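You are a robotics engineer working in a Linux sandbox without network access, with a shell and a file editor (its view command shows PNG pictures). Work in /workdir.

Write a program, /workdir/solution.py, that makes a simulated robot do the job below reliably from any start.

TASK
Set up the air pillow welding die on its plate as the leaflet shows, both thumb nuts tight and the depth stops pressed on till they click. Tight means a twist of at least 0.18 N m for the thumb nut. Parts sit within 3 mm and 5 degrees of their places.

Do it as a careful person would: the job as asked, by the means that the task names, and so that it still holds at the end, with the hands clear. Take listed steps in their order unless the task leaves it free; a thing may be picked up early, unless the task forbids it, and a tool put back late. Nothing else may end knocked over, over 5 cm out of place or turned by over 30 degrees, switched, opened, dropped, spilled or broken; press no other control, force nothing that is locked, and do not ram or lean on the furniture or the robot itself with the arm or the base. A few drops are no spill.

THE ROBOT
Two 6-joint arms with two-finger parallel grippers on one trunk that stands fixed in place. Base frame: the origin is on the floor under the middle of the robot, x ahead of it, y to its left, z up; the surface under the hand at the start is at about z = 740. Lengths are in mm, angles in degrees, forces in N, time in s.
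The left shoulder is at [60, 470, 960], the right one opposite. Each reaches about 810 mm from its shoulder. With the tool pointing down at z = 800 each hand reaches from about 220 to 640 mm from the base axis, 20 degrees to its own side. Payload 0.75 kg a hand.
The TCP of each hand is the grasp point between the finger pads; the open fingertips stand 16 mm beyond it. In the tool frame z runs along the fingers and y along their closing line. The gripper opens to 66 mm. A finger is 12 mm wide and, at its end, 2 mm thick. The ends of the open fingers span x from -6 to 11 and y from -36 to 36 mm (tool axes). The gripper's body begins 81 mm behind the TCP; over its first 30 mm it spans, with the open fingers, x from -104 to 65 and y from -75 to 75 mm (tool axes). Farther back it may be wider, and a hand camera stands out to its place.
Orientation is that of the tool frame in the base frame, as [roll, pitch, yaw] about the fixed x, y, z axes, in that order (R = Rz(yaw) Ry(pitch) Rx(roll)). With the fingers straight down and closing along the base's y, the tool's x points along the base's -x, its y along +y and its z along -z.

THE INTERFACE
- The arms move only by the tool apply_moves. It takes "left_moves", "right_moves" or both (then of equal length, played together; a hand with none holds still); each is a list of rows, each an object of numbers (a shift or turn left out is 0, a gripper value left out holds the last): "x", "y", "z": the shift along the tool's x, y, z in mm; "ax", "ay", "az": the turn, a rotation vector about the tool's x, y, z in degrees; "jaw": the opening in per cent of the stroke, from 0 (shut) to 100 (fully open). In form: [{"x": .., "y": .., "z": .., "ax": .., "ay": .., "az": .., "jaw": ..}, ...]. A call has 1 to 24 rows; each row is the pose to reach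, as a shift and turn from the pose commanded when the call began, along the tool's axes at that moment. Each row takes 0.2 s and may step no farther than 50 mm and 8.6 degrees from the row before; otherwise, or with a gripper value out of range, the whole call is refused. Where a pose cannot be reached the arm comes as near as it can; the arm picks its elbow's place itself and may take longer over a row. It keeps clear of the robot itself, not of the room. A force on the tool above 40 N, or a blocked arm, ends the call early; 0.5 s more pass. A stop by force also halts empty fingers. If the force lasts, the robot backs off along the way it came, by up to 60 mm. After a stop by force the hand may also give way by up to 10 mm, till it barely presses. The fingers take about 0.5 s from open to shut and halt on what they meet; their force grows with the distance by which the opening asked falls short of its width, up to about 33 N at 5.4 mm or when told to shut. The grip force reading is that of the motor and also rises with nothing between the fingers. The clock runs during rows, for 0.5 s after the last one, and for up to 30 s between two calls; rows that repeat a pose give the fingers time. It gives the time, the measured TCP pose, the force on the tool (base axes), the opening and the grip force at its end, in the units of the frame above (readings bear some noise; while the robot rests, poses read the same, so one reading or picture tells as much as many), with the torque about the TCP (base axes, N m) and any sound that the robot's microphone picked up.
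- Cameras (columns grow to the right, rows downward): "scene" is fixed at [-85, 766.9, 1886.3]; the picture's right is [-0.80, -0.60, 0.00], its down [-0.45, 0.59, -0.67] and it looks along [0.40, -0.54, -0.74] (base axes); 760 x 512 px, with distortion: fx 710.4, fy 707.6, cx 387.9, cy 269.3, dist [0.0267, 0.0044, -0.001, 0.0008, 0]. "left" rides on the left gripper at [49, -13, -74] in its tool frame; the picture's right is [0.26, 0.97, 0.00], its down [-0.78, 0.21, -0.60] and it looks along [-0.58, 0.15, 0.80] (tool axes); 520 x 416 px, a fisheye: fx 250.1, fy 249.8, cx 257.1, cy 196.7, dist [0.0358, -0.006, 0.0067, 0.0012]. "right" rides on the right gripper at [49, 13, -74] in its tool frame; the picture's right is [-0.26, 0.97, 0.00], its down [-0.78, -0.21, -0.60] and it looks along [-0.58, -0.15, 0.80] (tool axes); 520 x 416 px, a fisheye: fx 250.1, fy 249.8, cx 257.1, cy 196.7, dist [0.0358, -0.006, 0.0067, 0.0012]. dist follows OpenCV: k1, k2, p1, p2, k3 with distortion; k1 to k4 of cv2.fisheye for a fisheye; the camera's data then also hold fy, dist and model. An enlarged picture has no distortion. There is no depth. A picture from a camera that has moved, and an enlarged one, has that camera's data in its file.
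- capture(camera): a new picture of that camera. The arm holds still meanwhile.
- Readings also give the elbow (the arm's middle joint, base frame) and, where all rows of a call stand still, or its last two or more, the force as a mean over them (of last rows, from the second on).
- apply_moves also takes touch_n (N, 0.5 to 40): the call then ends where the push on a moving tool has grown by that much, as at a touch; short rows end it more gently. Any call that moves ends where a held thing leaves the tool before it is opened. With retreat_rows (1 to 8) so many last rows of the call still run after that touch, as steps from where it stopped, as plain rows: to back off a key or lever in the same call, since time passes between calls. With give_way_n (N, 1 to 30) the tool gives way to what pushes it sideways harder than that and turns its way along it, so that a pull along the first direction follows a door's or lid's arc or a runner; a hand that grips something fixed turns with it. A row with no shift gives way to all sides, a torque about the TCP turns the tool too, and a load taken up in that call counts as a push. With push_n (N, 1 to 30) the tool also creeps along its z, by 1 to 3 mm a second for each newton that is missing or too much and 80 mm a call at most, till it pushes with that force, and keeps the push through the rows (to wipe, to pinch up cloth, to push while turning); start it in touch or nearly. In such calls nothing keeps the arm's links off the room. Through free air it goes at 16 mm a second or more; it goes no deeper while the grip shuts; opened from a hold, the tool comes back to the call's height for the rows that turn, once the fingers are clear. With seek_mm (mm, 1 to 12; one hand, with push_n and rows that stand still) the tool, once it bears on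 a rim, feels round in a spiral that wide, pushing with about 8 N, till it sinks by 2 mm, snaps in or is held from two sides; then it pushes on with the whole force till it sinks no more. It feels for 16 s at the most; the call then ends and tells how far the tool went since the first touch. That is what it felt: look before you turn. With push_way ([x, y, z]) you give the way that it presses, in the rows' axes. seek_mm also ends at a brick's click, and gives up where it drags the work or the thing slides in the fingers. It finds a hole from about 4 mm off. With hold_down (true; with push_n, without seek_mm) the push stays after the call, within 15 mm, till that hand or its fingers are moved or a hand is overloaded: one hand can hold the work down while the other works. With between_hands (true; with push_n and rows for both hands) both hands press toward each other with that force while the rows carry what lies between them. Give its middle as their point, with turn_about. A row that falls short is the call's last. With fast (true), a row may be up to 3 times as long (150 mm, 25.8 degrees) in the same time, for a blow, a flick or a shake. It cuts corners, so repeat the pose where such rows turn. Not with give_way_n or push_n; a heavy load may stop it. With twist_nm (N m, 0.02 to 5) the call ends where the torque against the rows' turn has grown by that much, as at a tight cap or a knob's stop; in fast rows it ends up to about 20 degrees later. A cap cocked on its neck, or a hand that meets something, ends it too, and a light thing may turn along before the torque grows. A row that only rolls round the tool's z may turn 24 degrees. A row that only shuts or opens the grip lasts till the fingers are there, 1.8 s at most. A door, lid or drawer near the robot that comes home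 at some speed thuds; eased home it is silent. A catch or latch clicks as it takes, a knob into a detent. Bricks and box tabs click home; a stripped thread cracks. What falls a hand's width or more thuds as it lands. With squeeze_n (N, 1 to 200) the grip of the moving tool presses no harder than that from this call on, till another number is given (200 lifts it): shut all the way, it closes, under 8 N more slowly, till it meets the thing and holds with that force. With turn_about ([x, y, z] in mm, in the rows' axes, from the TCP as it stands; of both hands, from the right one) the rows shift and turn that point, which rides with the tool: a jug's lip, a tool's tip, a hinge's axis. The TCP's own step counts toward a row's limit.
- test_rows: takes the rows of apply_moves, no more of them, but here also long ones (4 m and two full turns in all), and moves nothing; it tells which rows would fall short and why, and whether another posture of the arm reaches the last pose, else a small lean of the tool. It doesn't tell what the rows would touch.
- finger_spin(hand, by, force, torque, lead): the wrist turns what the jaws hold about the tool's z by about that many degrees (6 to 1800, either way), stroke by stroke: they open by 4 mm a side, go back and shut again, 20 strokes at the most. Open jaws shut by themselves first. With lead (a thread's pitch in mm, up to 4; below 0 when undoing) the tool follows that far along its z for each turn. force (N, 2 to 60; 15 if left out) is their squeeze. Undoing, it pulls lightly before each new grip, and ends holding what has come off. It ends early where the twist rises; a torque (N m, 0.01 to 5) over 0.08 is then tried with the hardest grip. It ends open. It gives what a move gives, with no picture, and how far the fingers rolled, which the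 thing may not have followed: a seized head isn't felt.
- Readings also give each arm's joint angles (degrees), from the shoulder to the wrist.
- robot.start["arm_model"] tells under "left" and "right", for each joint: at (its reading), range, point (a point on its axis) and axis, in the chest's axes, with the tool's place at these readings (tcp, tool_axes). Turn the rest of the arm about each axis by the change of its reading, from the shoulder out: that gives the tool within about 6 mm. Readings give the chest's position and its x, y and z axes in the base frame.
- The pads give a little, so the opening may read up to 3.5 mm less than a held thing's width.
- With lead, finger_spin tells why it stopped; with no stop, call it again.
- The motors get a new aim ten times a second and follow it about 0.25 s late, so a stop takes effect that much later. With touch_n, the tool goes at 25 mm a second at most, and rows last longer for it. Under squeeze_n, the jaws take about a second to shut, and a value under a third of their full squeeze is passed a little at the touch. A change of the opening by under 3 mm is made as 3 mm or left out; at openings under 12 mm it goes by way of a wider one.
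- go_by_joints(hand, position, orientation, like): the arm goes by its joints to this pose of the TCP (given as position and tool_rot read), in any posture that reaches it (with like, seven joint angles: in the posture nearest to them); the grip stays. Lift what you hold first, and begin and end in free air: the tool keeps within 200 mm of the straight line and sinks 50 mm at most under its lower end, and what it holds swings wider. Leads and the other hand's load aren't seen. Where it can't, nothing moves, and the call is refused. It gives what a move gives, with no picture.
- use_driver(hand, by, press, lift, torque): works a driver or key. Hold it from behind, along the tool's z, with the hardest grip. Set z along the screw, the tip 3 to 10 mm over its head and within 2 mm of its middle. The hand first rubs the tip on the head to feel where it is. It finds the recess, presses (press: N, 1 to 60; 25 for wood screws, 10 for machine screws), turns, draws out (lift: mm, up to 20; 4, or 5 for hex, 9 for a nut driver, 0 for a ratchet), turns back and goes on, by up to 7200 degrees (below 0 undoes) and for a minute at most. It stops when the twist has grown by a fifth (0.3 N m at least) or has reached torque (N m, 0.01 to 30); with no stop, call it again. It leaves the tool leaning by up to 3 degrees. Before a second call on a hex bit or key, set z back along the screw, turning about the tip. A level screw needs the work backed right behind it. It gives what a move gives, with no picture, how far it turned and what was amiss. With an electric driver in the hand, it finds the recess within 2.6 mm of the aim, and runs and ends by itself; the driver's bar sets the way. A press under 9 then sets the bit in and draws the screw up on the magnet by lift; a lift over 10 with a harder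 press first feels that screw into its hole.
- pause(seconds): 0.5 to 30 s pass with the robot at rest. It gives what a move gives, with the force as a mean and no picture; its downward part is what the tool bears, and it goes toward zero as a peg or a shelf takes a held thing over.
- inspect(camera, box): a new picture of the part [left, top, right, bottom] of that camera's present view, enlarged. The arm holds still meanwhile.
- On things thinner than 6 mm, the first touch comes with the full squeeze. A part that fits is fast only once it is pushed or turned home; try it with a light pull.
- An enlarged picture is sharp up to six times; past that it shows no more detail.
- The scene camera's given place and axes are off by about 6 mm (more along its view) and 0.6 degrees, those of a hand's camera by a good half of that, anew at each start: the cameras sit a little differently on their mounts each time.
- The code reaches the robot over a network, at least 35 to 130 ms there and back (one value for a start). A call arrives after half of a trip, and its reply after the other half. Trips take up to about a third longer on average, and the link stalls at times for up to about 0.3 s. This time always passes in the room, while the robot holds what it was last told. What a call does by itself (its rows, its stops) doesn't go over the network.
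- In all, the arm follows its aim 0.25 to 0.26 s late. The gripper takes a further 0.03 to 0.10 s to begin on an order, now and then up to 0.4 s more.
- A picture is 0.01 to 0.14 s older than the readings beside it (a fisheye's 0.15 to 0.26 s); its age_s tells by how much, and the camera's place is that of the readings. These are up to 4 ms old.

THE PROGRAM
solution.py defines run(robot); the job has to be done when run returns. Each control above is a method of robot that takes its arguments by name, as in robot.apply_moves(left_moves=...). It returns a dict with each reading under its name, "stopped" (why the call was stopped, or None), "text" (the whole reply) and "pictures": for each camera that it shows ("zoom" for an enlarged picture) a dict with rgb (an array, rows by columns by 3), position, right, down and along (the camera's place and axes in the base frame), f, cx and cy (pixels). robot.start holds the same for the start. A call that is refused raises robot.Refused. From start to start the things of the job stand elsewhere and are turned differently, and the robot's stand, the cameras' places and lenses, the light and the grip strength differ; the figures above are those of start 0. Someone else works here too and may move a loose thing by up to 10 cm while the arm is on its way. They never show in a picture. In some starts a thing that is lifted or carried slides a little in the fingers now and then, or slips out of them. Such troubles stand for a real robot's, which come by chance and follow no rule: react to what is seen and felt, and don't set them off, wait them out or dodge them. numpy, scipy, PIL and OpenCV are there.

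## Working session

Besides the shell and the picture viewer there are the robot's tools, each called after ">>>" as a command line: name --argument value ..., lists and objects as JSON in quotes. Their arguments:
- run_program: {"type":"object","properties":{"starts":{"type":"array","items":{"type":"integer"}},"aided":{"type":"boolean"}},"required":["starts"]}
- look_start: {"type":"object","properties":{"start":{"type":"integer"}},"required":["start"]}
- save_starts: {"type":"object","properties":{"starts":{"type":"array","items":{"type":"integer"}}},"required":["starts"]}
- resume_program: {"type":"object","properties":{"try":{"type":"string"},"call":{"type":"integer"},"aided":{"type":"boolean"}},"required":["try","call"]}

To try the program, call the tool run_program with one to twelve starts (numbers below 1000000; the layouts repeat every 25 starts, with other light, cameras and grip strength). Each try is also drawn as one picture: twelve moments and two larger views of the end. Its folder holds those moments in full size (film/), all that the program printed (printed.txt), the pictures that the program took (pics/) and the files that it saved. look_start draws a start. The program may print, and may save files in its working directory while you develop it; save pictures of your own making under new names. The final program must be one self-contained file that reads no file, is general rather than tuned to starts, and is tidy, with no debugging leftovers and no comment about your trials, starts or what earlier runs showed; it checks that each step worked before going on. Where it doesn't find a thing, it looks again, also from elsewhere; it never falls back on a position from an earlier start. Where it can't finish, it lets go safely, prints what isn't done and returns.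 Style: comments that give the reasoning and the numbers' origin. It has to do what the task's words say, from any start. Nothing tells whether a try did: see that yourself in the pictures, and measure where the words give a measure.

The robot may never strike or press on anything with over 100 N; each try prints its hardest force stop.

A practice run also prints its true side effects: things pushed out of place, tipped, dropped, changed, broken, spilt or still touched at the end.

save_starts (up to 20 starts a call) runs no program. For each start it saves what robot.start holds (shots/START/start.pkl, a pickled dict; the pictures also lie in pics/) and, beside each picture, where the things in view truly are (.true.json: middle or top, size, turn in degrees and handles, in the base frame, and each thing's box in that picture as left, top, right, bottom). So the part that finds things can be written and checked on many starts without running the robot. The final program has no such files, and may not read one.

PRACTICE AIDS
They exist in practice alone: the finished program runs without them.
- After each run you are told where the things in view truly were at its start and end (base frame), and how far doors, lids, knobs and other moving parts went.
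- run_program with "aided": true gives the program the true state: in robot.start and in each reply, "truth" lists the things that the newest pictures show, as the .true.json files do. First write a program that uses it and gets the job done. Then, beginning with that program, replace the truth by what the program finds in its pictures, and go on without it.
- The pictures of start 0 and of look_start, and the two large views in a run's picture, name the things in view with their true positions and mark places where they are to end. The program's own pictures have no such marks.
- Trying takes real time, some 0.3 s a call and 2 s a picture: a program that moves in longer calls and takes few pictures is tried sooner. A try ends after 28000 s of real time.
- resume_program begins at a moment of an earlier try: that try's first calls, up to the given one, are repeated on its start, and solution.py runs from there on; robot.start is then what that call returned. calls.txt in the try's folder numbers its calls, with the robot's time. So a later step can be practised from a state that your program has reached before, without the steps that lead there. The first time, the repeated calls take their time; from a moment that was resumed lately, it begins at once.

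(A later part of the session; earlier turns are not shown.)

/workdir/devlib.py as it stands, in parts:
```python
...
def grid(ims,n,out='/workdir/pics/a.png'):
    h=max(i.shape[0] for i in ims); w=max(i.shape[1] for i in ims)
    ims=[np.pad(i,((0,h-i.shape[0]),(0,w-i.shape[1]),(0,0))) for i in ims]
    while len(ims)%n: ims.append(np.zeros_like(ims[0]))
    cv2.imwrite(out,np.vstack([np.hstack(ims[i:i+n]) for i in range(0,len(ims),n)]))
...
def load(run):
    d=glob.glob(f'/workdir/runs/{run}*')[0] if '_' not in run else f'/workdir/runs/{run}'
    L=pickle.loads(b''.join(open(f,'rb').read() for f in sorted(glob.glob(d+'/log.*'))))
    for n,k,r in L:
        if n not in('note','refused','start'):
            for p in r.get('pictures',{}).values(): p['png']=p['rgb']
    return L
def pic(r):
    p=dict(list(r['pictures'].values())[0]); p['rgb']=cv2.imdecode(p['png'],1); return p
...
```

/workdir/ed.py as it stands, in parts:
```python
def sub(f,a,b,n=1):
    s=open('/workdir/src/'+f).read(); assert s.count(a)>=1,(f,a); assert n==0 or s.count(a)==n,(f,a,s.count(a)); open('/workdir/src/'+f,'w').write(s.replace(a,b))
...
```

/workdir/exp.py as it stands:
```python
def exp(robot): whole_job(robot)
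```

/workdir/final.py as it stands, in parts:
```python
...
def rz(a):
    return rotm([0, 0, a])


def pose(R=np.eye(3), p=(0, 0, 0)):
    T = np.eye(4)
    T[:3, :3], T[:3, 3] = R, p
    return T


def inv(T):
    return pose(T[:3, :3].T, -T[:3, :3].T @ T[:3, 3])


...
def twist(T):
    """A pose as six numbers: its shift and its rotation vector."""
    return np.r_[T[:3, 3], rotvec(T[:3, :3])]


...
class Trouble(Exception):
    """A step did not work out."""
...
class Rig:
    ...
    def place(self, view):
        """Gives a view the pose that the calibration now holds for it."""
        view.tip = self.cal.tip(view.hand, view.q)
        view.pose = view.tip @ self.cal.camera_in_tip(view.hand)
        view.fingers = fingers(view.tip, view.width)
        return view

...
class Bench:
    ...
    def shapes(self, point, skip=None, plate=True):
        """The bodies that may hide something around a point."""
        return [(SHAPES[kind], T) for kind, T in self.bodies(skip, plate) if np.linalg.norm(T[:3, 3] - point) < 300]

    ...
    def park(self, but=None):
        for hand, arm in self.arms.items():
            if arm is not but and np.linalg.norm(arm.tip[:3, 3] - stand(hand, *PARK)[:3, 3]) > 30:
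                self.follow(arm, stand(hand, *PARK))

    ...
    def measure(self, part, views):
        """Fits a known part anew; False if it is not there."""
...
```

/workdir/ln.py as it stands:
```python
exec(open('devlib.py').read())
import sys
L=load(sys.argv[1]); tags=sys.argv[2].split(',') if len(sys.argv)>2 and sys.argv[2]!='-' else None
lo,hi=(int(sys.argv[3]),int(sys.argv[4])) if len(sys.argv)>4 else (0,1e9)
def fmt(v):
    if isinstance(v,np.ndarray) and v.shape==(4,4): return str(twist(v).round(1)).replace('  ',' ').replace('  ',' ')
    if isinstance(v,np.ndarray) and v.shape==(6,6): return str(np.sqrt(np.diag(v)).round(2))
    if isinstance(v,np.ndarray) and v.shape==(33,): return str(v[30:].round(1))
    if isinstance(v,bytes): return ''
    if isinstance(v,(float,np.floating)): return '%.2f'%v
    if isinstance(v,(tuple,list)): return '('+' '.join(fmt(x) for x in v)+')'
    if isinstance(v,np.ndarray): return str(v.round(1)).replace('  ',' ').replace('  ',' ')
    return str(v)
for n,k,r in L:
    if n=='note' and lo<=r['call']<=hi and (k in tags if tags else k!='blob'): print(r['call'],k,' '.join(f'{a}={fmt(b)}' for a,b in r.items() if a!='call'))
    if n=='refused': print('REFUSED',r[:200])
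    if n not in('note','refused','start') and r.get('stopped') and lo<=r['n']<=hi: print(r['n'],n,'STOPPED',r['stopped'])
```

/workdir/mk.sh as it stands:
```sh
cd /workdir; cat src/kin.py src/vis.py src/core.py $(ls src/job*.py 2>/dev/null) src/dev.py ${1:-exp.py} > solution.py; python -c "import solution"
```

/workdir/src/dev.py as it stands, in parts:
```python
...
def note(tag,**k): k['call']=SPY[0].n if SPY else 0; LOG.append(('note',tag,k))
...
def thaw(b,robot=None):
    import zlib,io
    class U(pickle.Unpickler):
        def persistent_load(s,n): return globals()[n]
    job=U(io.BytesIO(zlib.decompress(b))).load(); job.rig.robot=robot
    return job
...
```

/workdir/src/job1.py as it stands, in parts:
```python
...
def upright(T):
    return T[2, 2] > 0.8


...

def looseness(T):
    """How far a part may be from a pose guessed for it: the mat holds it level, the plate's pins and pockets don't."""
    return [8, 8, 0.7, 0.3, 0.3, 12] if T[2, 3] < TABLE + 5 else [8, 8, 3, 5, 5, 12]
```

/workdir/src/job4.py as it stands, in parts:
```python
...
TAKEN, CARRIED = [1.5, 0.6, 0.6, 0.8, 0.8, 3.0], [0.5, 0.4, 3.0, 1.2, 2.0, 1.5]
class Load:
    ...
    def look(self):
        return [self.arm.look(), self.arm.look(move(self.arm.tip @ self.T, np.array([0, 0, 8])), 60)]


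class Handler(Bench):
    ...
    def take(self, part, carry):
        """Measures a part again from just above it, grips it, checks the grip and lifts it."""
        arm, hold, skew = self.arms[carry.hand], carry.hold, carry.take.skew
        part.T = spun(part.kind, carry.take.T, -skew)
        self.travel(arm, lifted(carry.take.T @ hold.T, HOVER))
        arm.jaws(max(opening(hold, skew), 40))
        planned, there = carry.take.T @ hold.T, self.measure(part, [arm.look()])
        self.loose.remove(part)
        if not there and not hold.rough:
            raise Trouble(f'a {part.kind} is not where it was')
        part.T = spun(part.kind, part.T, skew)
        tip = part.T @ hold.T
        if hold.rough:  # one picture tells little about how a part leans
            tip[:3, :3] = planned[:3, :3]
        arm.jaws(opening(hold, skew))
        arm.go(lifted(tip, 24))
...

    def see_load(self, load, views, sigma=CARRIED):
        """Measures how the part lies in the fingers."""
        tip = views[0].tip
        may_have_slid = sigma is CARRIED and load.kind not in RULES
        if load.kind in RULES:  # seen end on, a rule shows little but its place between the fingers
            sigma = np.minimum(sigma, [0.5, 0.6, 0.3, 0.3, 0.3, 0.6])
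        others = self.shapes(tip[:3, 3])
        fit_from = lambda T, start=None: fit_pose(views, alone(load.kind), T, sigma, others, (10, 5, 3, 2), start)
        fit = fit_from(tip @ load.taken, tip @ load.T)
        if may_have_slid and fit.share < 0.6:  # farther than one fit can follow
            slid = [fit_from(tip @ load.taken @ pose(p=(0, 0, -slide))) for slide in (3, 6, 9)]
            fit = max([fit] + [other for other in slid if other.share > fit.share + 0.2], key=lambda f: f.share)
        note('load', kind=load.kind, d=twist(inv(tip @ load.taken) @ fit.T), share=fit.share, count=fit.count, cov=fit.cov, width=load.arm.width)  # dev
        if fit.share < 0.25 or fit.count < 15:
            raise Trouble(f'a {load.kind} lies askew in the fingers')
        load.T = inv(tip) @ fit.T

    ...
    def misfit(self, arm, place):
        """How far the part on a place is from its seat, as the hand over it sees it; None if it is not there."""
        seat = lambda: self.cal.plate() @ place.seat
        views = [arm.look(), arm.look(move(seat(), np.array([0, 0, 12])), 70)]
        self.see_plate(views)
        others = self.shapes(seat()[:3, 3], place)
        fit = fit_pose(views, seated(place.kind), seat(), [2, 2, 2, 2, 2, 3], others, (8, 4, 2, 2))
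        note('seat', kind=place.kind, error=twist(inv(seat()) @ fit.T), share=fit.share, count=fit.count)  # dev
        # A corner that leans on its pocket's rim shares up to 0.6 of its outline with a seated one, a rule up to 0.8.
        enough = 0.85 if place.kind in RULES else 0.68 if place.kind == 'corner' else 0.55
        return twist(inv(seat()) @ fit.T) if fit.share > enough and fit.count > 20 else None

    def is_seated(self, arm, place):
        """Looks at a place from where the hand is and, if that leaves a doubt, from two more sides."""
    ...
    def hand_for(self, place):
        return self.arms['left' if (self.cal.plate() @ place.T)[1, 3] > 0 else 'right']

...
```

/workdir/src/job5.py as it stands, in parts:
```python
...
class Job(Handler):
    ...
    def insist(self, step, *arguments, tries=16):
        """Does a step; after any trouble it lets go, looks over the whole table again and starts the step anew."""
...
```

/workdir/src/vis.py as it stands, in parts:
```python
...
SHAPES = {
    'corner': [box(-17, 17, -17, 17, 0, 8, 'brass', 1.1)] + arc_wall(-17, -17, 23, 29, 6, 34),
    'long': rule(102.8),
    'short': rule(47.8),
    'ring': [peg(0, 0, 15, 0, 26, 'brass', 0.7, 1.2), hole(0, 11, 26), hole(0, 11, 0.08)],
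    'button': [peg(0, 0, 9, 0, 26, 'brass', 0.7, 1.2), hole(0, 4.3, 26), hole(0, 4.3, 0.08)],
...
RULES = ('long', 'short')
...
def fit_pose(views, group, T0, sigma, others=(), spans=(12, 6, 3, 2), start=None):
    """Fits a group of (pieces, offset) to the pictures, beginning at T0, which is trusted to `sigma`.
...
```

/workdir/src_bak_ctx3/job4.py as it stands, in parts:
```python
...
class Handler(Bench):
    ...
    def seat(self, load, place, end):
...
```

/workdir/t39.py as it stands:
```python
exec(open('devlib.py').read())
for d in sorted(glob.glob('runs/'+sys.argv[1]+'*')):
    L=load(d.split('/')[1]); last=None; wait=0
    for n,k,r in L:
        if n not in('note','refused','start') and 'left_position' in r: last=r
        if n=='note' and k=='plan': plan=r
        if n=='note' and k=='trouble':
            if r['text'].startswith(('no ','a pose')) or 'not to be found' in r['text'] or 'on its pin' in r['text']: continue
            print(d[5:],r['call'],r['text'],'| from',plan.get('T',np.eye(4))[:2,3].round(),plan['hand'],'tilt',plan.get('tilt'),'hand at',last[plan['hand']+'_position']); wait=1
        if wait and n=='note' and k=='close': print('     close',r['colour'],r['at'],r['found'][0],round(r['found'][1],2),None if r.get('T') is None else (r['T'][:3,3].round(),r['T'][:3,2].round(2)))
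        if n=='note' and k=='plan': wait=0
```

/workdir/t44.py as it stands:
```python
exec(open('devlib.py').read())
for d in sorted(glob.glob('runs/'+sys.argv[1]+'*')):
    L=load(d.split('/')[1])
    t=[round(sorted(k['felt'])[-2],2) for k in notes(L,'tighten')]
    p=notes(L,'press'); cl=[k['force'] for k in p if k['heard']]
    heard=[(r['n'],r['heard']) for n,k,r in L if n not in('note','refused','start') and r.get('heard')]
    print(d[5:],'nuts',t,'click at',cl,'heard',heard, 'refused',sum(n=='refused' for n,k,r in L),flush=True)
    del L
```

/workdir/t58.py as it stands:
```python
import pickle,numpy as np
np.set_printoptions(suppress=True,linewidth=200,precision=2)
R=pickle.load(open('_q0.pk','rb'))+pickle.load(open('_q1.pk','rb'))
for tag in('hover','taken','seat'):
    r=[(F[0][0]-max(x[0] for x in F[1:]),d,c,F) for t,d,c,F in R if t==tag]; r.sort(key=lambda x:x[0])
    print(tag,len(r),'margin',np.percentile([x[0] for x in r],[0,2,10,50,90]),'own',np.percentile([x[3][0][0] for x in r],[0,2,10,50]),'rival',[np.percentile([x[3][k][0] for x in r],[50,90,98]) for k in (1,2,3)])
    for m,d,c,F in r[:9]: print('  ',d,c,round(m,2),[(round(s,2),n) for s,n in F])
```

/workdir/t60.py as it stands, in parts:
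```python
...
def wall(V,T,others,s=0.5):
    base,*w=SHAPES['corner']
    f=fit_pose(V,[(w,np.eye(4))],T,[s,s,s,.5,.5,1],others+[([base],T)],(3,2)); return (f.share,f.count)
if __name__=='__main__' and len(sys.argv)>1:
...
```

```bash
cd /workdir; python - <<'E'
exec(open('ed.py').read())
sub('job1.py','''def looseness(T):''','''def wall_share(views, T, others):
    """How much of a corner's wall shows where a pose has it. The base looks alike after any quarter turn."""
    base, *wall = SHAPES['corner']
    return fit_pose(views, [(wall, np.eye(4))], T, [0.7, 0.7, 0.7, 0.5, 0.5, 1], others + [([base], T)], (3, 2)).share


def looseness(T):''')
sub('job4.py','''        planned, there = carry.take.T @ hold.T, self.measure(part, [arm.look()])
''','''        planned, views = carry.take.T @ hold.T, [arm.look()]
        there = self.measure(part, views)
        if there and part.kind == 'corner' and upright(part.T):
            self.check_wall(part, views)
''')
sub('job4.py','''    def see_load(self, load, views, sigma=CARRIED):''','''    def check_wall(self, part, views):
        """From afar a corner's turn may have been mistaken. The right one shows 0.9 of the wall, others under 0.5."""
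        turns = [part.T @ pose(rz(angle)) for angle in (0, 90, 180, 270)]
        shares = [wall_share(views, T, self.shapes(T[:3, 3], part)) for T in turns]
        note('wall', shares=shares)  # dev
        if max(shares) > shares[0] + 0.25:
            part.T = turns[np.argmax(shares)]
            raise Trouble('a corner stands another way round than it seemed')

    def see_load(self, load, views, sigma=CARRIED):''')
sub('job4.py','''        # A corner that leans on its pocket's rim shares up to 0.6 of its outline with a seated one, a rule up to 0.8.
        enough = 0.85 if place.kind in RULES else 0.68 if place.kind == 'corner' else 0.55
        return twist(inv(seat()) @ fit.T) if fit.share > enough and fit.count > 20 else None
''','''        share = min(fit.share, wall_share(views, seat(), others) if place.kind == 'corner' else 1)
        note('share', share=share)  # dev
        enough = 0.85 if place.kind in RULES else 0.6  # one that leans on the rim has up to 0.8 of a seated outline
        return twist(inv(seat()) @ fit.T) if share > enough and fit.count > 20 else None
''')
E
sed -i 's/# one that leans on the rim has up to 0.8 of a seated outline/# a rule that leans on the rim still matches by up to 0.8/' src/job4.py
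sed -i 's/T,\[s,s,s,.5,.5,1\]/T,[.7,.7,.7,.5,.5,1]/' t60.py; export OMP_NUM_THREADS=1; (python t60.py 0 & python t60.py 1; wait); python t58.py | grep -v taken | cut -c1-150 | grep -v np.float; cat res.py expC.py
```

```text
hover 329 margin [-0.88  0.38  0.46  0.61  0.79] own [0.   0.78 0.83 0.94] rival [array([0.07, 0.38, 0.44]), array([0.14, 0.31, 0.35]), array([0.06, 0
   047_start133 376 -0.88 [(0.0, 0), (0.0, 0), (0.88, 15), (0.21, 5)]
   047_start133 397 -0.82 [(0.12, 2), (0.2, 5), (0.94, 15), (0.0, 0)]
   039_start38 436 0.05 [(0.41, 7), (0.36, 8), (0.0, 0), (0.0, 0)]
   039_start38 349 0.32 [(0.56, 10), (0.0, 0), (0.0, 0), (0.24, 5)]
   047_start140 397 0.33 [(0.79, 15), (0.0, 0), (0.22, 4), (0.46, 11)]
   047_start126 380 0.36 [(0.86, 12), (0.5, 8), (0.0, 0), (0.0, 0)]
   042_start54 318 0.38 [(0.88, 14), (0.5, 11), (0.0, 0), (0.0, 0)]
   039_start26 382 0.38 [(0.86, 12), (0.47, 9), (0.0, 0), (0.0, 0)]
   047_start126 465 0.38 [(0.82, 14), (0.44, 11), (0.28, 5), (0.0, 0)]
seat 241 margin [-0.91  0.43  0.62  0.71  0.77] own [0.06 0.67 0.88 0.92] rival [array([0.12, 0.26, 0.32]), array([0.05, 0.13, 0.19]), array([0.12, 0.
   047_start133 425 -0.91 [(0.06, 4), (0.18, 14), (0.97, 59), (0.1, 10)]
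   047_start133 433 -0.77 [(0.08, 6), (0.26, 23), (0.85, 60), (0.09, 9)]
   047_start133 429 -0.69 [(0.22, 22), (0.11, 7), (0.91, 100), (0.07, 5)]
   046_start117 399 -0.04 [(0.41, 27), (0.45, 32), (0.0, 0), (0.02, 2)]
   042_start54 315 0.27 [(0.43, 31), (0.05, 5), (0.03, 2), (0.16, 13)]
   039_start26 411 0.47 [(0.86, 54), (0.39, 27), (0.13, 8), (0.06, 6)]
   039_start33 408 0.53 [(0.9, 70), (0.37, 35), (0.03, 2), (0.07, 8)]
   046_start100 380 0.53 [(0.89, 68), (0.37, 32), (0.07, 4), (0.05, 5)]
   047_start133 373 0.53 [(0.74, 55), (0.02, 2), (0.07, 5), (0.21, 17)]
"""usage: res.py run ckname [exp.py]  -> builds solution.py with embedded state; prints the call to resume at"""
import sys,pickle,glob,base64,os
run,name=sys.argv[1:3]; d=f'/workdir/runs/{run}'
L=pickle.loads(b''.join(open(f,'rb').read() for f in sorted(glob.glob(d+'/log.*')))); ck=[r for n,k,r in L if n=='note' and k=='ck' and r['name']==name][-1]
src=open(sys.argv[3] if len(sys.argv)>3 else '/workdir/exp.py').read()
open('/workdir/_r.py','w').write(f"\nimport base64\nRESUME_CALL={ck['call']}; STATE=base64.b64decode({base64.b64encode(ck['state'])!r})\n"+src)
os.system('sh /workdir/mk.sh _r.py'); print(os.path.basename(d),ck['call'],len(ck['state']))
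RESUME_CALL=0; STATE=None
def exp(robot):
    job=Job(robot); job.calibrate_cameras(); job.insist(job.survey); job.insist(job.fetch_plate)
    for side in (1,-1):
        at=lambda p:(job.cal.plate()@p.T)[:3,3]
        place=max(job.places[:4],key=lambda p:at(p)[0]-side*at(p)[1])
        def cross():
            for n in range(5):
                parts=[p for p in job.loose if p.kind=='corner']
                mid=[p for p in parts if abs(p.T[1,3])<170]
                part=(mid or [p for p in parts if side*p.T[1,3]>0])[0]
                print('from',part.T[:2,3].round(),end=' ')
                job.advance([part],place)
                if place.seat is not None: return print('seated')
        job.insist(cross,tries=5)
```

```bash
cd /workdir; cat > expD.py <<'E'
def exp(robot):
    job=thaw(STATE,robot); job.rig.reading=robot.start
    place=[p for p in job.places if p.done][-1]
    ok=job.is_seated(job.hand_for(place),place); print('seated',ok)
    if not ok:
        place.seat=None; place.done=False
        job.insist(job.survey); job.insist(job.fill,place,tries=5); job.park()
E
python res.py 046_start117 p2 expD.py
```

```text
046_start117 399 30672
```

>>> resume_program --try "046_start117" --call 399

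```text
start 117: the program ran to its end; ended at 594 s after 150 calls; force stops 0; side effects: none; picture: runs/048_start117/film.png
truly, at the start (base frame, mm): die plate middle [555.0, 0.0, 759.0], turned -90.0 degrees; corner rule middle [362.0, 255.0, 757.0], turned -65.0 degrees; corner rule middle [480.0, 338.0, 757.0], turned -4.0 degrees; corner rule middle [429.0, -390.0, 757.0], turned -112.0 degrees; corner rule middle [496.0, -433.0, 757.0], turned 116.0 degrees; long rule middle [540.0, 238.0, 757.0], turned 4.0 degrees; short rule middle [484.0, -218.0, 757.0], turned 3.0 degrees; clamp bar middle [459.0, -277.0, 745.0], turned -87.0 degrees; long rule middle [540.0, 292.0, 757.0], turned -2.0 degrees; short rule middle [611.0, -234.0, 757.0], turned 14.0 degrees; clamp bar middle [493.0, -324.0, 745.0], turned -90.0 degrees; valve ring middle [422.0, 361.0, 753.0], turned -59.0 degrees; quilting button middle [509.0, 463.0, 753.0], turned -116.0 degrees; quilting button middle [673.0, 214.0, 753.0], turned -70.0 degrees; quilting button middle [686.0, -191.0, 753.0], turned -84.0 degrees; thumb nut middle [736.0, 302.0, 747.0], turned -105.0 degrees
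truly, at the end (base frame, mm): die plate middle [360.0, 4.0, 759.0], turned -89.0 degrees; corner rule middle [425.0, 127.0, 767.0], turned 1.0 degrees; corner rule middle [292.0, 124.0, 767.0], turned 91.0 degrees; corner rule middle [296.0, -118.0, 767.0], turned -179.0 degrees; corner rule middle [311.0, -260.0, 757.0], turned 100.0 degrees; long rule middle [540.0, 238.0, 757.0], turned 4.0 degrees; short rule middle [484.0, -218.0, 757.0], turned 3.0 degrees; clamp bar middle [459.0, -277.0, 745.0], turned -87.0 degrees; long rule middle [540.0, 292.0, 757.0], turned -2.0 degrees; short rule middle [611.0, -234.0, 757.0], turned 14.0 degrees; clamp bar middle [493.0, -324.0, 745.0], turned -90.0 degrees; valve ring middle [422.0, 361.0, 753.0], turned -59.0 degrees; quilting button middle [509.0, 463.0, 753.0], turned -116.0 degrees; quilting button middle [673.0, 214.0, 753.0], turned -70.0 degrees; quilting button middle [686.0, -191.0, 753.0], turned -84.0 degrees; thumb nut middle [736.0, 302.0, 747.0], turned -105.0 degrees
seated False
```

```bash
cd /workdir; python res.py 047_start133 p3 expD.py
```

```text
047_start133 433 34447
```

>>> resume_program --try "047_start133" --call 433

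```text
start 133: the program ran to its end; ended at 637 s after 153 calls; force stops 0; side effects: none; picture: runs/049_start133/film.png
truly, at the start (base frame, mm): die plate middle [555.0, 0.0, 759.0], turned -90.0 degrees; corner rule middle [422.0, 365.0, 757.0], turned -111.0 degrees; corner rule middle [510.0, 342.0, 757.0], turned 2.0 degrees; corner rule middle [416.0, -407.0, 757.0], turned -119.0 degrees; corner rule middle [593.0, -441.0, 757.0], turned 59.0 degrees; long rule middle [555.0, 225.0, 757.0], turned 6.0 degrees; short rule middle [402.0, -224.0, 757.0], turned -22.0 degrees; clamp bar middle [491.0, -297.0, 745.0], turned -89.0 degrees; long rule middle [488.0, 284.0, 757.0], turned -1.0 degrees; short rule middle [665.0, -216.0, 757.0], turned 26.0 degrees; clamp bar middle [531.0, -364.0, 745.0], turned -92.0 degrees; valve ring middle [580.0, 389.0, 753.0], turned -82.0 degrees; quilting button middle [546.0, 433.0, 753.0], turned -71.0 degrees; quilting button middle [726.0, 225.0, 753.0], turned -109.0 degrees; thumb nut middle [729.0, 300.0, 747.0], turned -108.0 degrees; depth stop middle [728.0, 348.0, 752.0], turned -78.0 degrees
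truly, at the end (base frame, mm): die plate middle [361.0, 0.0, 759.0], turned -90.0 degrees; corner rule middle [296.0, 122.0, 767.0], turned 90.0 degrees; corner rule middle [428.0, 121.0, 767.0], turned 0.0 degrees; corner rule middle [426.0, -121.0, 767.0], turned -90.0 degrees; corner rule middle [294.0, -120.0, 767.0], turned 179.0 degrees; long rule middle [555.0, 225.0, 757.0], turned 6.0 degrees; short rule middle [402.0, -224.0, 757.0], turned -22.0 degrees; clamp bar middle [491.0, -297.0, 745.0], turned -89.0 degrees; long rule middle [488.0, 284.0, 757.0], turned -1.0 degrees; short rule middle [665.0, -216.0, 757.0], turned 26.0 degrees; clamp bar middle [531.0, -364.0, 745.0], turned -92.0 degrees; valve ring middle [580.0, 389.0, 753.0], turned -82.0 degrees; quilting button middle [546.0, 433.0, 753.0], turned -71.0 degrees; quilting button middle [726.0, 225.0, 753.0], turned -109.0 degrees; quilting button middle [629.0, -315.0, 753.0], turned -85.0 degrees; thumb nut middle [729.0, 300.0, 747.0], turned -108.0 degrees
seated False
```

```bash
cd /workdir; sh mk.sh; ls shots | head; python - <<'E'
import json,glob
f=sorted(glob.glob('shots/*/pics/*scene*.true.json'))[0]; t=json.load(open(f))
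print(f); 
for x in (t if isinstance(t,list) else t.get('things',t)): print(x)
E
```

```text
0
1
10
11
12
13
14
15
16
17
shots/0/pics/000_scene.true.json
{'name': 'die plate', 'centre': [555.0, 0.0, 759.0], 'size': [344.0, 200.0, 39.0], 'yaw': -90.0, 'tilt': 0, 'foot_top_z': [740.0, 779.0], 'box': [274, 238, 447, 356]}
{'name': 'corner rule', 'centre': [470.0, 357.0, 757.0], 'size': [34.0, 34.0, 34.0], 'yaw': -83.0, 'tilt': 0, 'foot_top_z': [740.0, 774.0], 'box': [267, 408, 293, 432]}
{'name': 'corner rule', 'centre': [578.0, 342.0, 757.0], 'size': [34.0, 34.0, 34.0], 'yaw': -13.0, 'tilt': 0, 'foot_top_z': [740.0, 774.0], 'box': [231, 366, 255, 396]}
{'name': 'corner rule', 'centre': [389.0, -290.0, 757.0], 'size': [34.0, 34.0, 34.0], 'yaw': -99.0, 'tilt': 0, 'foot_top_z': [740.0, 774.0], 'box': [490, 225, 511, 244]}
{'name': 'corner rule', 'centre': [526.0, -422.0, 757.0], 'size': [34.0, 34.0, 34.0], 'yaw': 62.0, 'tilt': 0, 'foot_top_z': [740.0, 774.0], 'box': [469, 169, 488, 188]}
{'name': 'long rule', 'centre': [526.0, 221.0, 757.0], 'size': [206.0, 16.0, 34.0], 'yaw': -5.0, 'tilt': 0, 'foot_top_z': [740.0, 774.0], 'box': [268, 318, 346, 388]}
{'name': 'short rule', 'centre': [466.0, -229.0, 757.0], 'size': [96.0, 16.0, 34.0], 'yaw': -1.0, 'tilt': 0, 'foot_top_z': [740.0, 774.0], 'box': [437, 218, 476, 248]}
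{'name': 'clamp bar', 'centre': [513.0, -283.0, 745.0], 'size': [20.0, 142.0, 10.0], 'yaw': -97.0, 'tilt': 0, 'foot_top_z': [740.0, 750.0], 'box': [426, 197, 479, 232]}
{'name': 'long rule', 'centre': [569.0, 277.0, 757.0], 'size': [206.0, 16.0, 34.0], 'yaw': -4.0, 'tilt': 0, 'foot_top_z': [740.0, 774.0], 'box': [231, 326, 310, 397]}
{'name': 'short rule', 'centre': [639.0, -233.0, 757.0], 'size': [96.0, 16.0, 34.0], 'yaw': 1.0, 'tilt': 0, 'foot_top_z': [740.0, 774.0], 'box': [379, 187, 414, 216]}
{'name': 'clamp bar', 'centre': [527.0, -368.0, 745.0], 'size': [20.0, 142.0, 10.0], 'yaw': -86.0, 'tilt': 0, 'foot_top_z': [740.0, 750.0], 'box': [438, 179, 495, 207]}
{'name': 'valve ring', 'centre': [663.0, 440.0, 753.0], 'size': [30.0, 30.0, 26.0], 'yaw': -81.0, 'tilt': 0, 'foot_top_z': [740.0, 766.0], 'box': [161, 384, 181, 405]}
{'name': 'quilting button', 'centre': [394.0, 428.0, 753.0], 'size': [18.0, 18.0, 26.0], 'yaw': -82.0, 'tilt': 0, 'foot_top_z': [740.0, 766.0], 'box': [278, 462, 290, 478]}
{'name': 'quilting button', 'centre': [745.0, 223.0, 753.0], 'size': [18.0, 18.0, 26.0], 'yaw': -77.0, 'tilt': 0, 'foot_top_z': [740.0, 766.0], 'box': [218, 294, 229, 309]}
{'name': 'quilting button', 'centre': [656.0, -323.0, 753.0], 'size': [18.0, 18.0, 26.0], 'yaw': -120.0, 'tilt': 0, 'foot_top_z': [740.0, 766.0], 'box': [408, 173, 416, 186]}
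{'name': 'thumb nut', 'centre': [741.0, 272.0, 747.0], 'size': [26.0, 26.0, 14.0], 'yaw': -87.0, 'tilt': 0, 'foot_top_z': [740.0, 754.0], 'box': [202, 313, 215, 325]}
```

```bash
cd /workdir; ls pics | head -50; python t39.py 047; python t44.py 047
```

```text
009_start1.png
009_start2.png
a.png
b.png
m0.png
m1.png
047_start109 740 the fingers have missed a bar | from [ 499. -304.] right tilt 8 hand at [503.6, -291.2, 759.0]
     close blue [ 577.26 -290.83  740.  ] bar 0.89 (array([ 576., -290.,  740.]), array([0., 0., 1.]))
047_start117 746 a bar is not where it was | from [ 455. -282.] right tilt 0 hand at [462.8, -274.3, 814.5]
     close blue [ 521.93 -256.5   740.  ] bar 0.9 (array([ 520., -256.,  740.]), array([-0., -0.,  1.]))
047_start125 337 a corner is not where it was | from [ 387. -292.] right tilt 0 hand at [392.3, -287.2, 829.3]
     close brass [ 341. -343.  740.] corner 0.86 (array([ 340., -342.,  740.]), array([ 0., -0.,  1.]))
047_start126 392 a corner has slipped out of the fingers | from [ 546. -424.] right tilt 6 hand at [536.2, -425.1, 829.1]
     close brass [ 549.86 -421.34  740.  ] corner 0.91 (array([ 549., -421.,  740.]), array([-0.,  0.,  1.]))
047_start126 753 a button has slipped out of the fingers | from [ 619. -284.] right tilt 8 hand at [619.3, -286.8, 818.4]
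     close brass [ 779.24 -109.46  740.  ] button 0.28 (array([ 784., -119.,  749.]), array([-0.07,  1.  ,  0.  ]))
     close brass [ 624. -265.  740.] button 0.97 (array([ 623., -264.,  740.]), array([0., 0., 1.]))
047_start128 740 a button has slipped out of the fingers | from [479. 301.] left tilt 0 hand at [443.5, 159.6, 824.3]
     close brass [330.6 211.2 740. ] button 0.96 (array([318., 217., 749.]), array([ 0.92, -0.39, -0.  ]))
047_start128 939 a bar has slipped out of the fingers | from [ 426. -283.] right tilt 0 hand at [434.4, -278.4, 814.9]
     close blue [ 427.94 -273.13  740.  ] bar 0.99 (array([ 427., -272.,  740.]), array([ 0., -0.,  1.]))
047_start137 487 a long does not go in | from [568. 295.] left tilt 0 hand at [272.5, -3.9, 829.9]
047_start140 188 the plate is not within reach yet | from [ 703. -344.] right tilt 24 hand at [283.1, -54.3, 900.0]
047_start140 495 a corner is not where it was | from [ 366. -278.] right tilt 0 hand at [371.6, -273.5, 830.3]
     close brass [ 317. -292.  740.] corner 0.83 (array([ 315., -292.,  740.]), array([ 0., -0.,  1.]))
047_start109 nuts [np.float64(0.33), np.float64(0.39)] click at [24, 16] heard [(1133, 'snap'), (1182, 'snap')] refused 0
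047_start117 nuts [np.float64(0.34), np.float64(0.45)] click at [20, 20] heard [(1076, 'snap'), (1137, 'snap')] refused 0
047_start125 nuts [np.float64(0.38), np.float64(0.45)] click at [12, 24] heard [(1150, 'snap'), (1197, 'snap')] refused 0
047_start126 nuts [np.float64(0.36), np.float64(0.47)] click at [20, 28] heard [(1204, 'snap'), (1251, 'snap')] refused 0
047_start127 nuts [np.float64(0.34), np.float64(0.35)] click at [12, 24] heard [(1050, 'snap'), (1093, 'snap')] refused 0
047_start128 nuts [np.float64(0.31), np.float64(0.42)] click at [28] heard [(1271, 'snap'), (1320, 'snap')] refused 0
047_start131 nuts [np.float64(0.46), np.float64(0.36)] click at [16] heard [(1023, 'snap'), (1075, 'snap')] refused 0
047_start132 nuts [np.float64(0.32), np.float64(0.32)] click at [20] heard [(1032, 'snap'), (1078, 'snap')] refused 0
047_start133 nuts [np.float64(0.32), np.float64(0.38)] click at [16, 28] heard [(1098, 'snap'), (1164, 'snap')] refused 0
047_start135 nuts [np.float64(0.34), np.float64(0.41)] click at [20, 16] heard [(1056, 'snap'), (1104, 'snap')] refused 0
047_start137 nuts [np.float64(0.41), np.float64(0.33)] click at [16, 12] heard [(1163, 'snap'), (1230, 'snap')] refused 0
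047_start140 nuts [np.float64(0.31), np.float64(0.31)] click at [20, 20] heard [(1234, 'snap'), (1277, 'snap')] refused 0
```

```bash
cd /workdir; python ln.py 047_start128 plan,shut,seat,trouble 700 900 | cut -c1-220; cat t25.py; ls runs | head -40; ls runs/047_start128/pics | head
```

```text
702 seat kind=button error=[ 0.3 -0.2 0.6 0.2 0.5 -0.2] share=0.98 count=197
702 plan kind=button cost=10.03 hand=left tilt=44 skew=0 T=[742.4 257.1 740. -0. -0. 165.6] end=[480. 300. 740. 0. 0. 110.]
713 shut width=16.00 held=[ 7.4 -0.  7.4 0. -135.8 -0.1] tip=[743.6 256.9 750.5 20.1 134.8 -8.2]
726 plan kind=button cost=0.50 hand=left tilt=0 skew=0 T=[478.8 300.9 740. 0. 0. 110. ] end=[317.3 -0.3 758. 0. 0. 80.7]
736 shut width=16.00 held=[ -0.1 0. 6. 0.1 179.9 -0.5] tip=[ 478.9 301.5 746.2 -148.8 -101. -0.1]
740 apply_moves STOPPED stopped in row 12 (left hand): the held thing left the tool; the commanded pose is now the measured one
740 trouble text=a button has slipped out of the fingers
810 plan kind=button cost=40.13 hand=left tilt=-90 skew=0 T=[318.4 216.6 749. 17.8 88.7 -17.8] end=[389.2 230.8 749. -35.2 -84.9 -35.2]
820 shut width=15.60 held=[-13.6 -0. -2.3 -0.1 90. -0.2] tip=[329.2 211.9 746.2 35.8 176.4 0. ]
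831 plan kind=button cost=37.84 hand=left tilt=50 skew=0 T=[389.1 232.3 749. -35.2 -84.9 -35.2] end=[ 420. 220. 740. -0. -0. -150.]
841 shut width=15.60 held=[ 10.5 0.  6.9 0. -129.7 0.1] tip=[ 379.2 241.3 747.5 -53.7 -131.5 -19.4]
852 plan kind=button cost=0.50 hand=left tilt=0 skew=0 T=[ 418.8 220.6 740. -0. -0. -150. ] end=[317.4 -0.4 758. 0. 0. 80.7]
864 shut width=16.80 held=[ -0.5 0. 6.7 0. 179.9 -0.3] tip=[ 418.9 220.5 746.7 -163.2 -75.6 0.2]
886 seat kind=button error=[ 0.4 0.3 0.4 0.4 -0.8 0.2] share=0.87 count=174
886 plan kind=bar cost=2.48 hand=right tilt=-8 skew=0 T=[ 528.6 -330.9 740.1 -0.1 0. 170.9] end=[ 358.7 55.1 758. -0. -0. -179.4]
exec(open('devlib.py').read())
L=load(sys.argv[1]); want=None if len(sys.argv)<4 else list(map(int,sys.argv[3].split(',')))
ims=[]
for n,k,r in L:
    if n in('capture','inspect') and (r['n'] in want if want else sys.argv[2] in(n,'all')):
        im=np.ascontiguousarray(pic(r)['rgb'][:,:,::-1]); im=cv2.resize(im,None,fx=416/im.shape[0],fy=416/im.shape[0]); cv2.putText(im,str(r['n']),(5,20),0,.6,(0,255,255),2); ims.append(im)
grid(ims[-12:],3)
002_start17
003_start1
003_start10
003_start11
003_start15
004_start0
005_start14
006_start11
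007_start11
008_start0
008_start16
008_start3
009_start1
009_start2
010_start1
011_start1
012_start1
013_start1
014_start1
015_start1
016_start1
017_start1
018_start1
019_start1
020_start1
021_start1
022_start1
023_start1
024_start1
025_start1
026_start1
027_start1
028_start1
029_start0
029_start3
029_start5
030_start3
031_start0
031_start1
031_start10
000_left.json
000_left.png
000_right.json
000_right.png
000_scene.json
000_scene.png
004_left.json
004_left.png
007_zoom.json
007_zoom.png
```

```bash
cd /workdir; ls runs/047_start128/pics | grep zoom | tr '\n' ' '; python - <<'E'
exec(open('devlib.py').read())
L=load('047_start128'); ims=[]
for n,k,r in L:
    if n=='inspect' and (690<r['n']<890):
        im=np.ascontiguousarray(pic(r)['rgb'][:,:,::-1]); cv2.putText(im,str(r['n']),(5,20),0,.6,(0,255,255),2); ims.append(im)
grid(ims[:12],4)
E
```

```text
007_zoom.json 007_zoom.png 012_zoom.json 012_zoom.png 1082_zoom.json 1082_zoom.png 1090_zoom.json 1090_zoom.png 1104_zoom.json 1104_zoom.png 1118_zoom.json 1118_zoom.png 1128_zoom.json 1128_zoom.png 1139_zoom.json 1139_zoom.png 1143_zoom.json 1143_zoom.png 1200_zoom.json 1200_zoom.png 1221_zoom.json 1221_zoom.png 1230_zoom.json 1230_zoom.png 1239_zoom.json 1239_zoom.png 1243_zoom.json 1243_zoom.png 1298_zoom.json 1298_zoom.png 1311_zoom.json 1311_zoom.png 1319_zoom.json 1319_zoom.png 1353_zoom.json 1353_zoom.png 1361_zoom.json 1361_zoom.png 318_zoom.json 318_zoom.png 327_zoom.json 327_zoom.png 343_zoom.json 343_zoom.png 355_zoom.json 355_zoom.png 364_zoom.json 364_zoom.png 378_zoom.json 378_zoom.png 394_zoom.json 394_zoom.png 402_zoom.json 402_zoom.png 414_zoom.json 414_zoom.png 426_zoom.json 426_zoom.png 436_zoom.json 436_zoom.png 447_zoom.json 447_zoom.png 467_zoom.json 467_zoom.png 477_zoom.json 477_zoom.png 502_zoom.json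 502_zoom.png 518_zoom.json 518_zoom.png 527_zoom.json 527_zoom.png 539_zoom.json 539_zoom.png 555_zoom.json 555_zoom.png 582_zoom.json 582_zoom.png 592_zoom.json 592_zoom.png 609_zoom.json 609_zoom.png 624_zoom.json 624_zoom.png 633_zoom.json 633_zoom.png 644_zoom.json 644_zoom.png 660_zoom.json 660_zoom.png 669_zoom.json 669_zoom.png 680_zoom.json 680_zoom.png 697_zoom.json 697_zoom.png 705_zoom.json 705_zoom.png 718_zoom.json 718_zoom.png 738_zoom.json 738_zoom.png 746_zoom.json 746_zoom.png 755_zoom.json 755_zoom.png 769_zoom.json 769_zoom.png 793_zoom.json 793_zoom.png 879_zoom.json 879_zoom.png 900_zoom.json 900_zoom.png 924_zoom.json 924_zoom.png 933_zoom.json 933_zoom.png 944_zoom.json 944_zoom.png 962_zoom.json 962_zoom.png 971_zoom.json 971_zoom.png 981_zoom.json 981_zoom.png 997_zoom.json 997_zoom.png 
```

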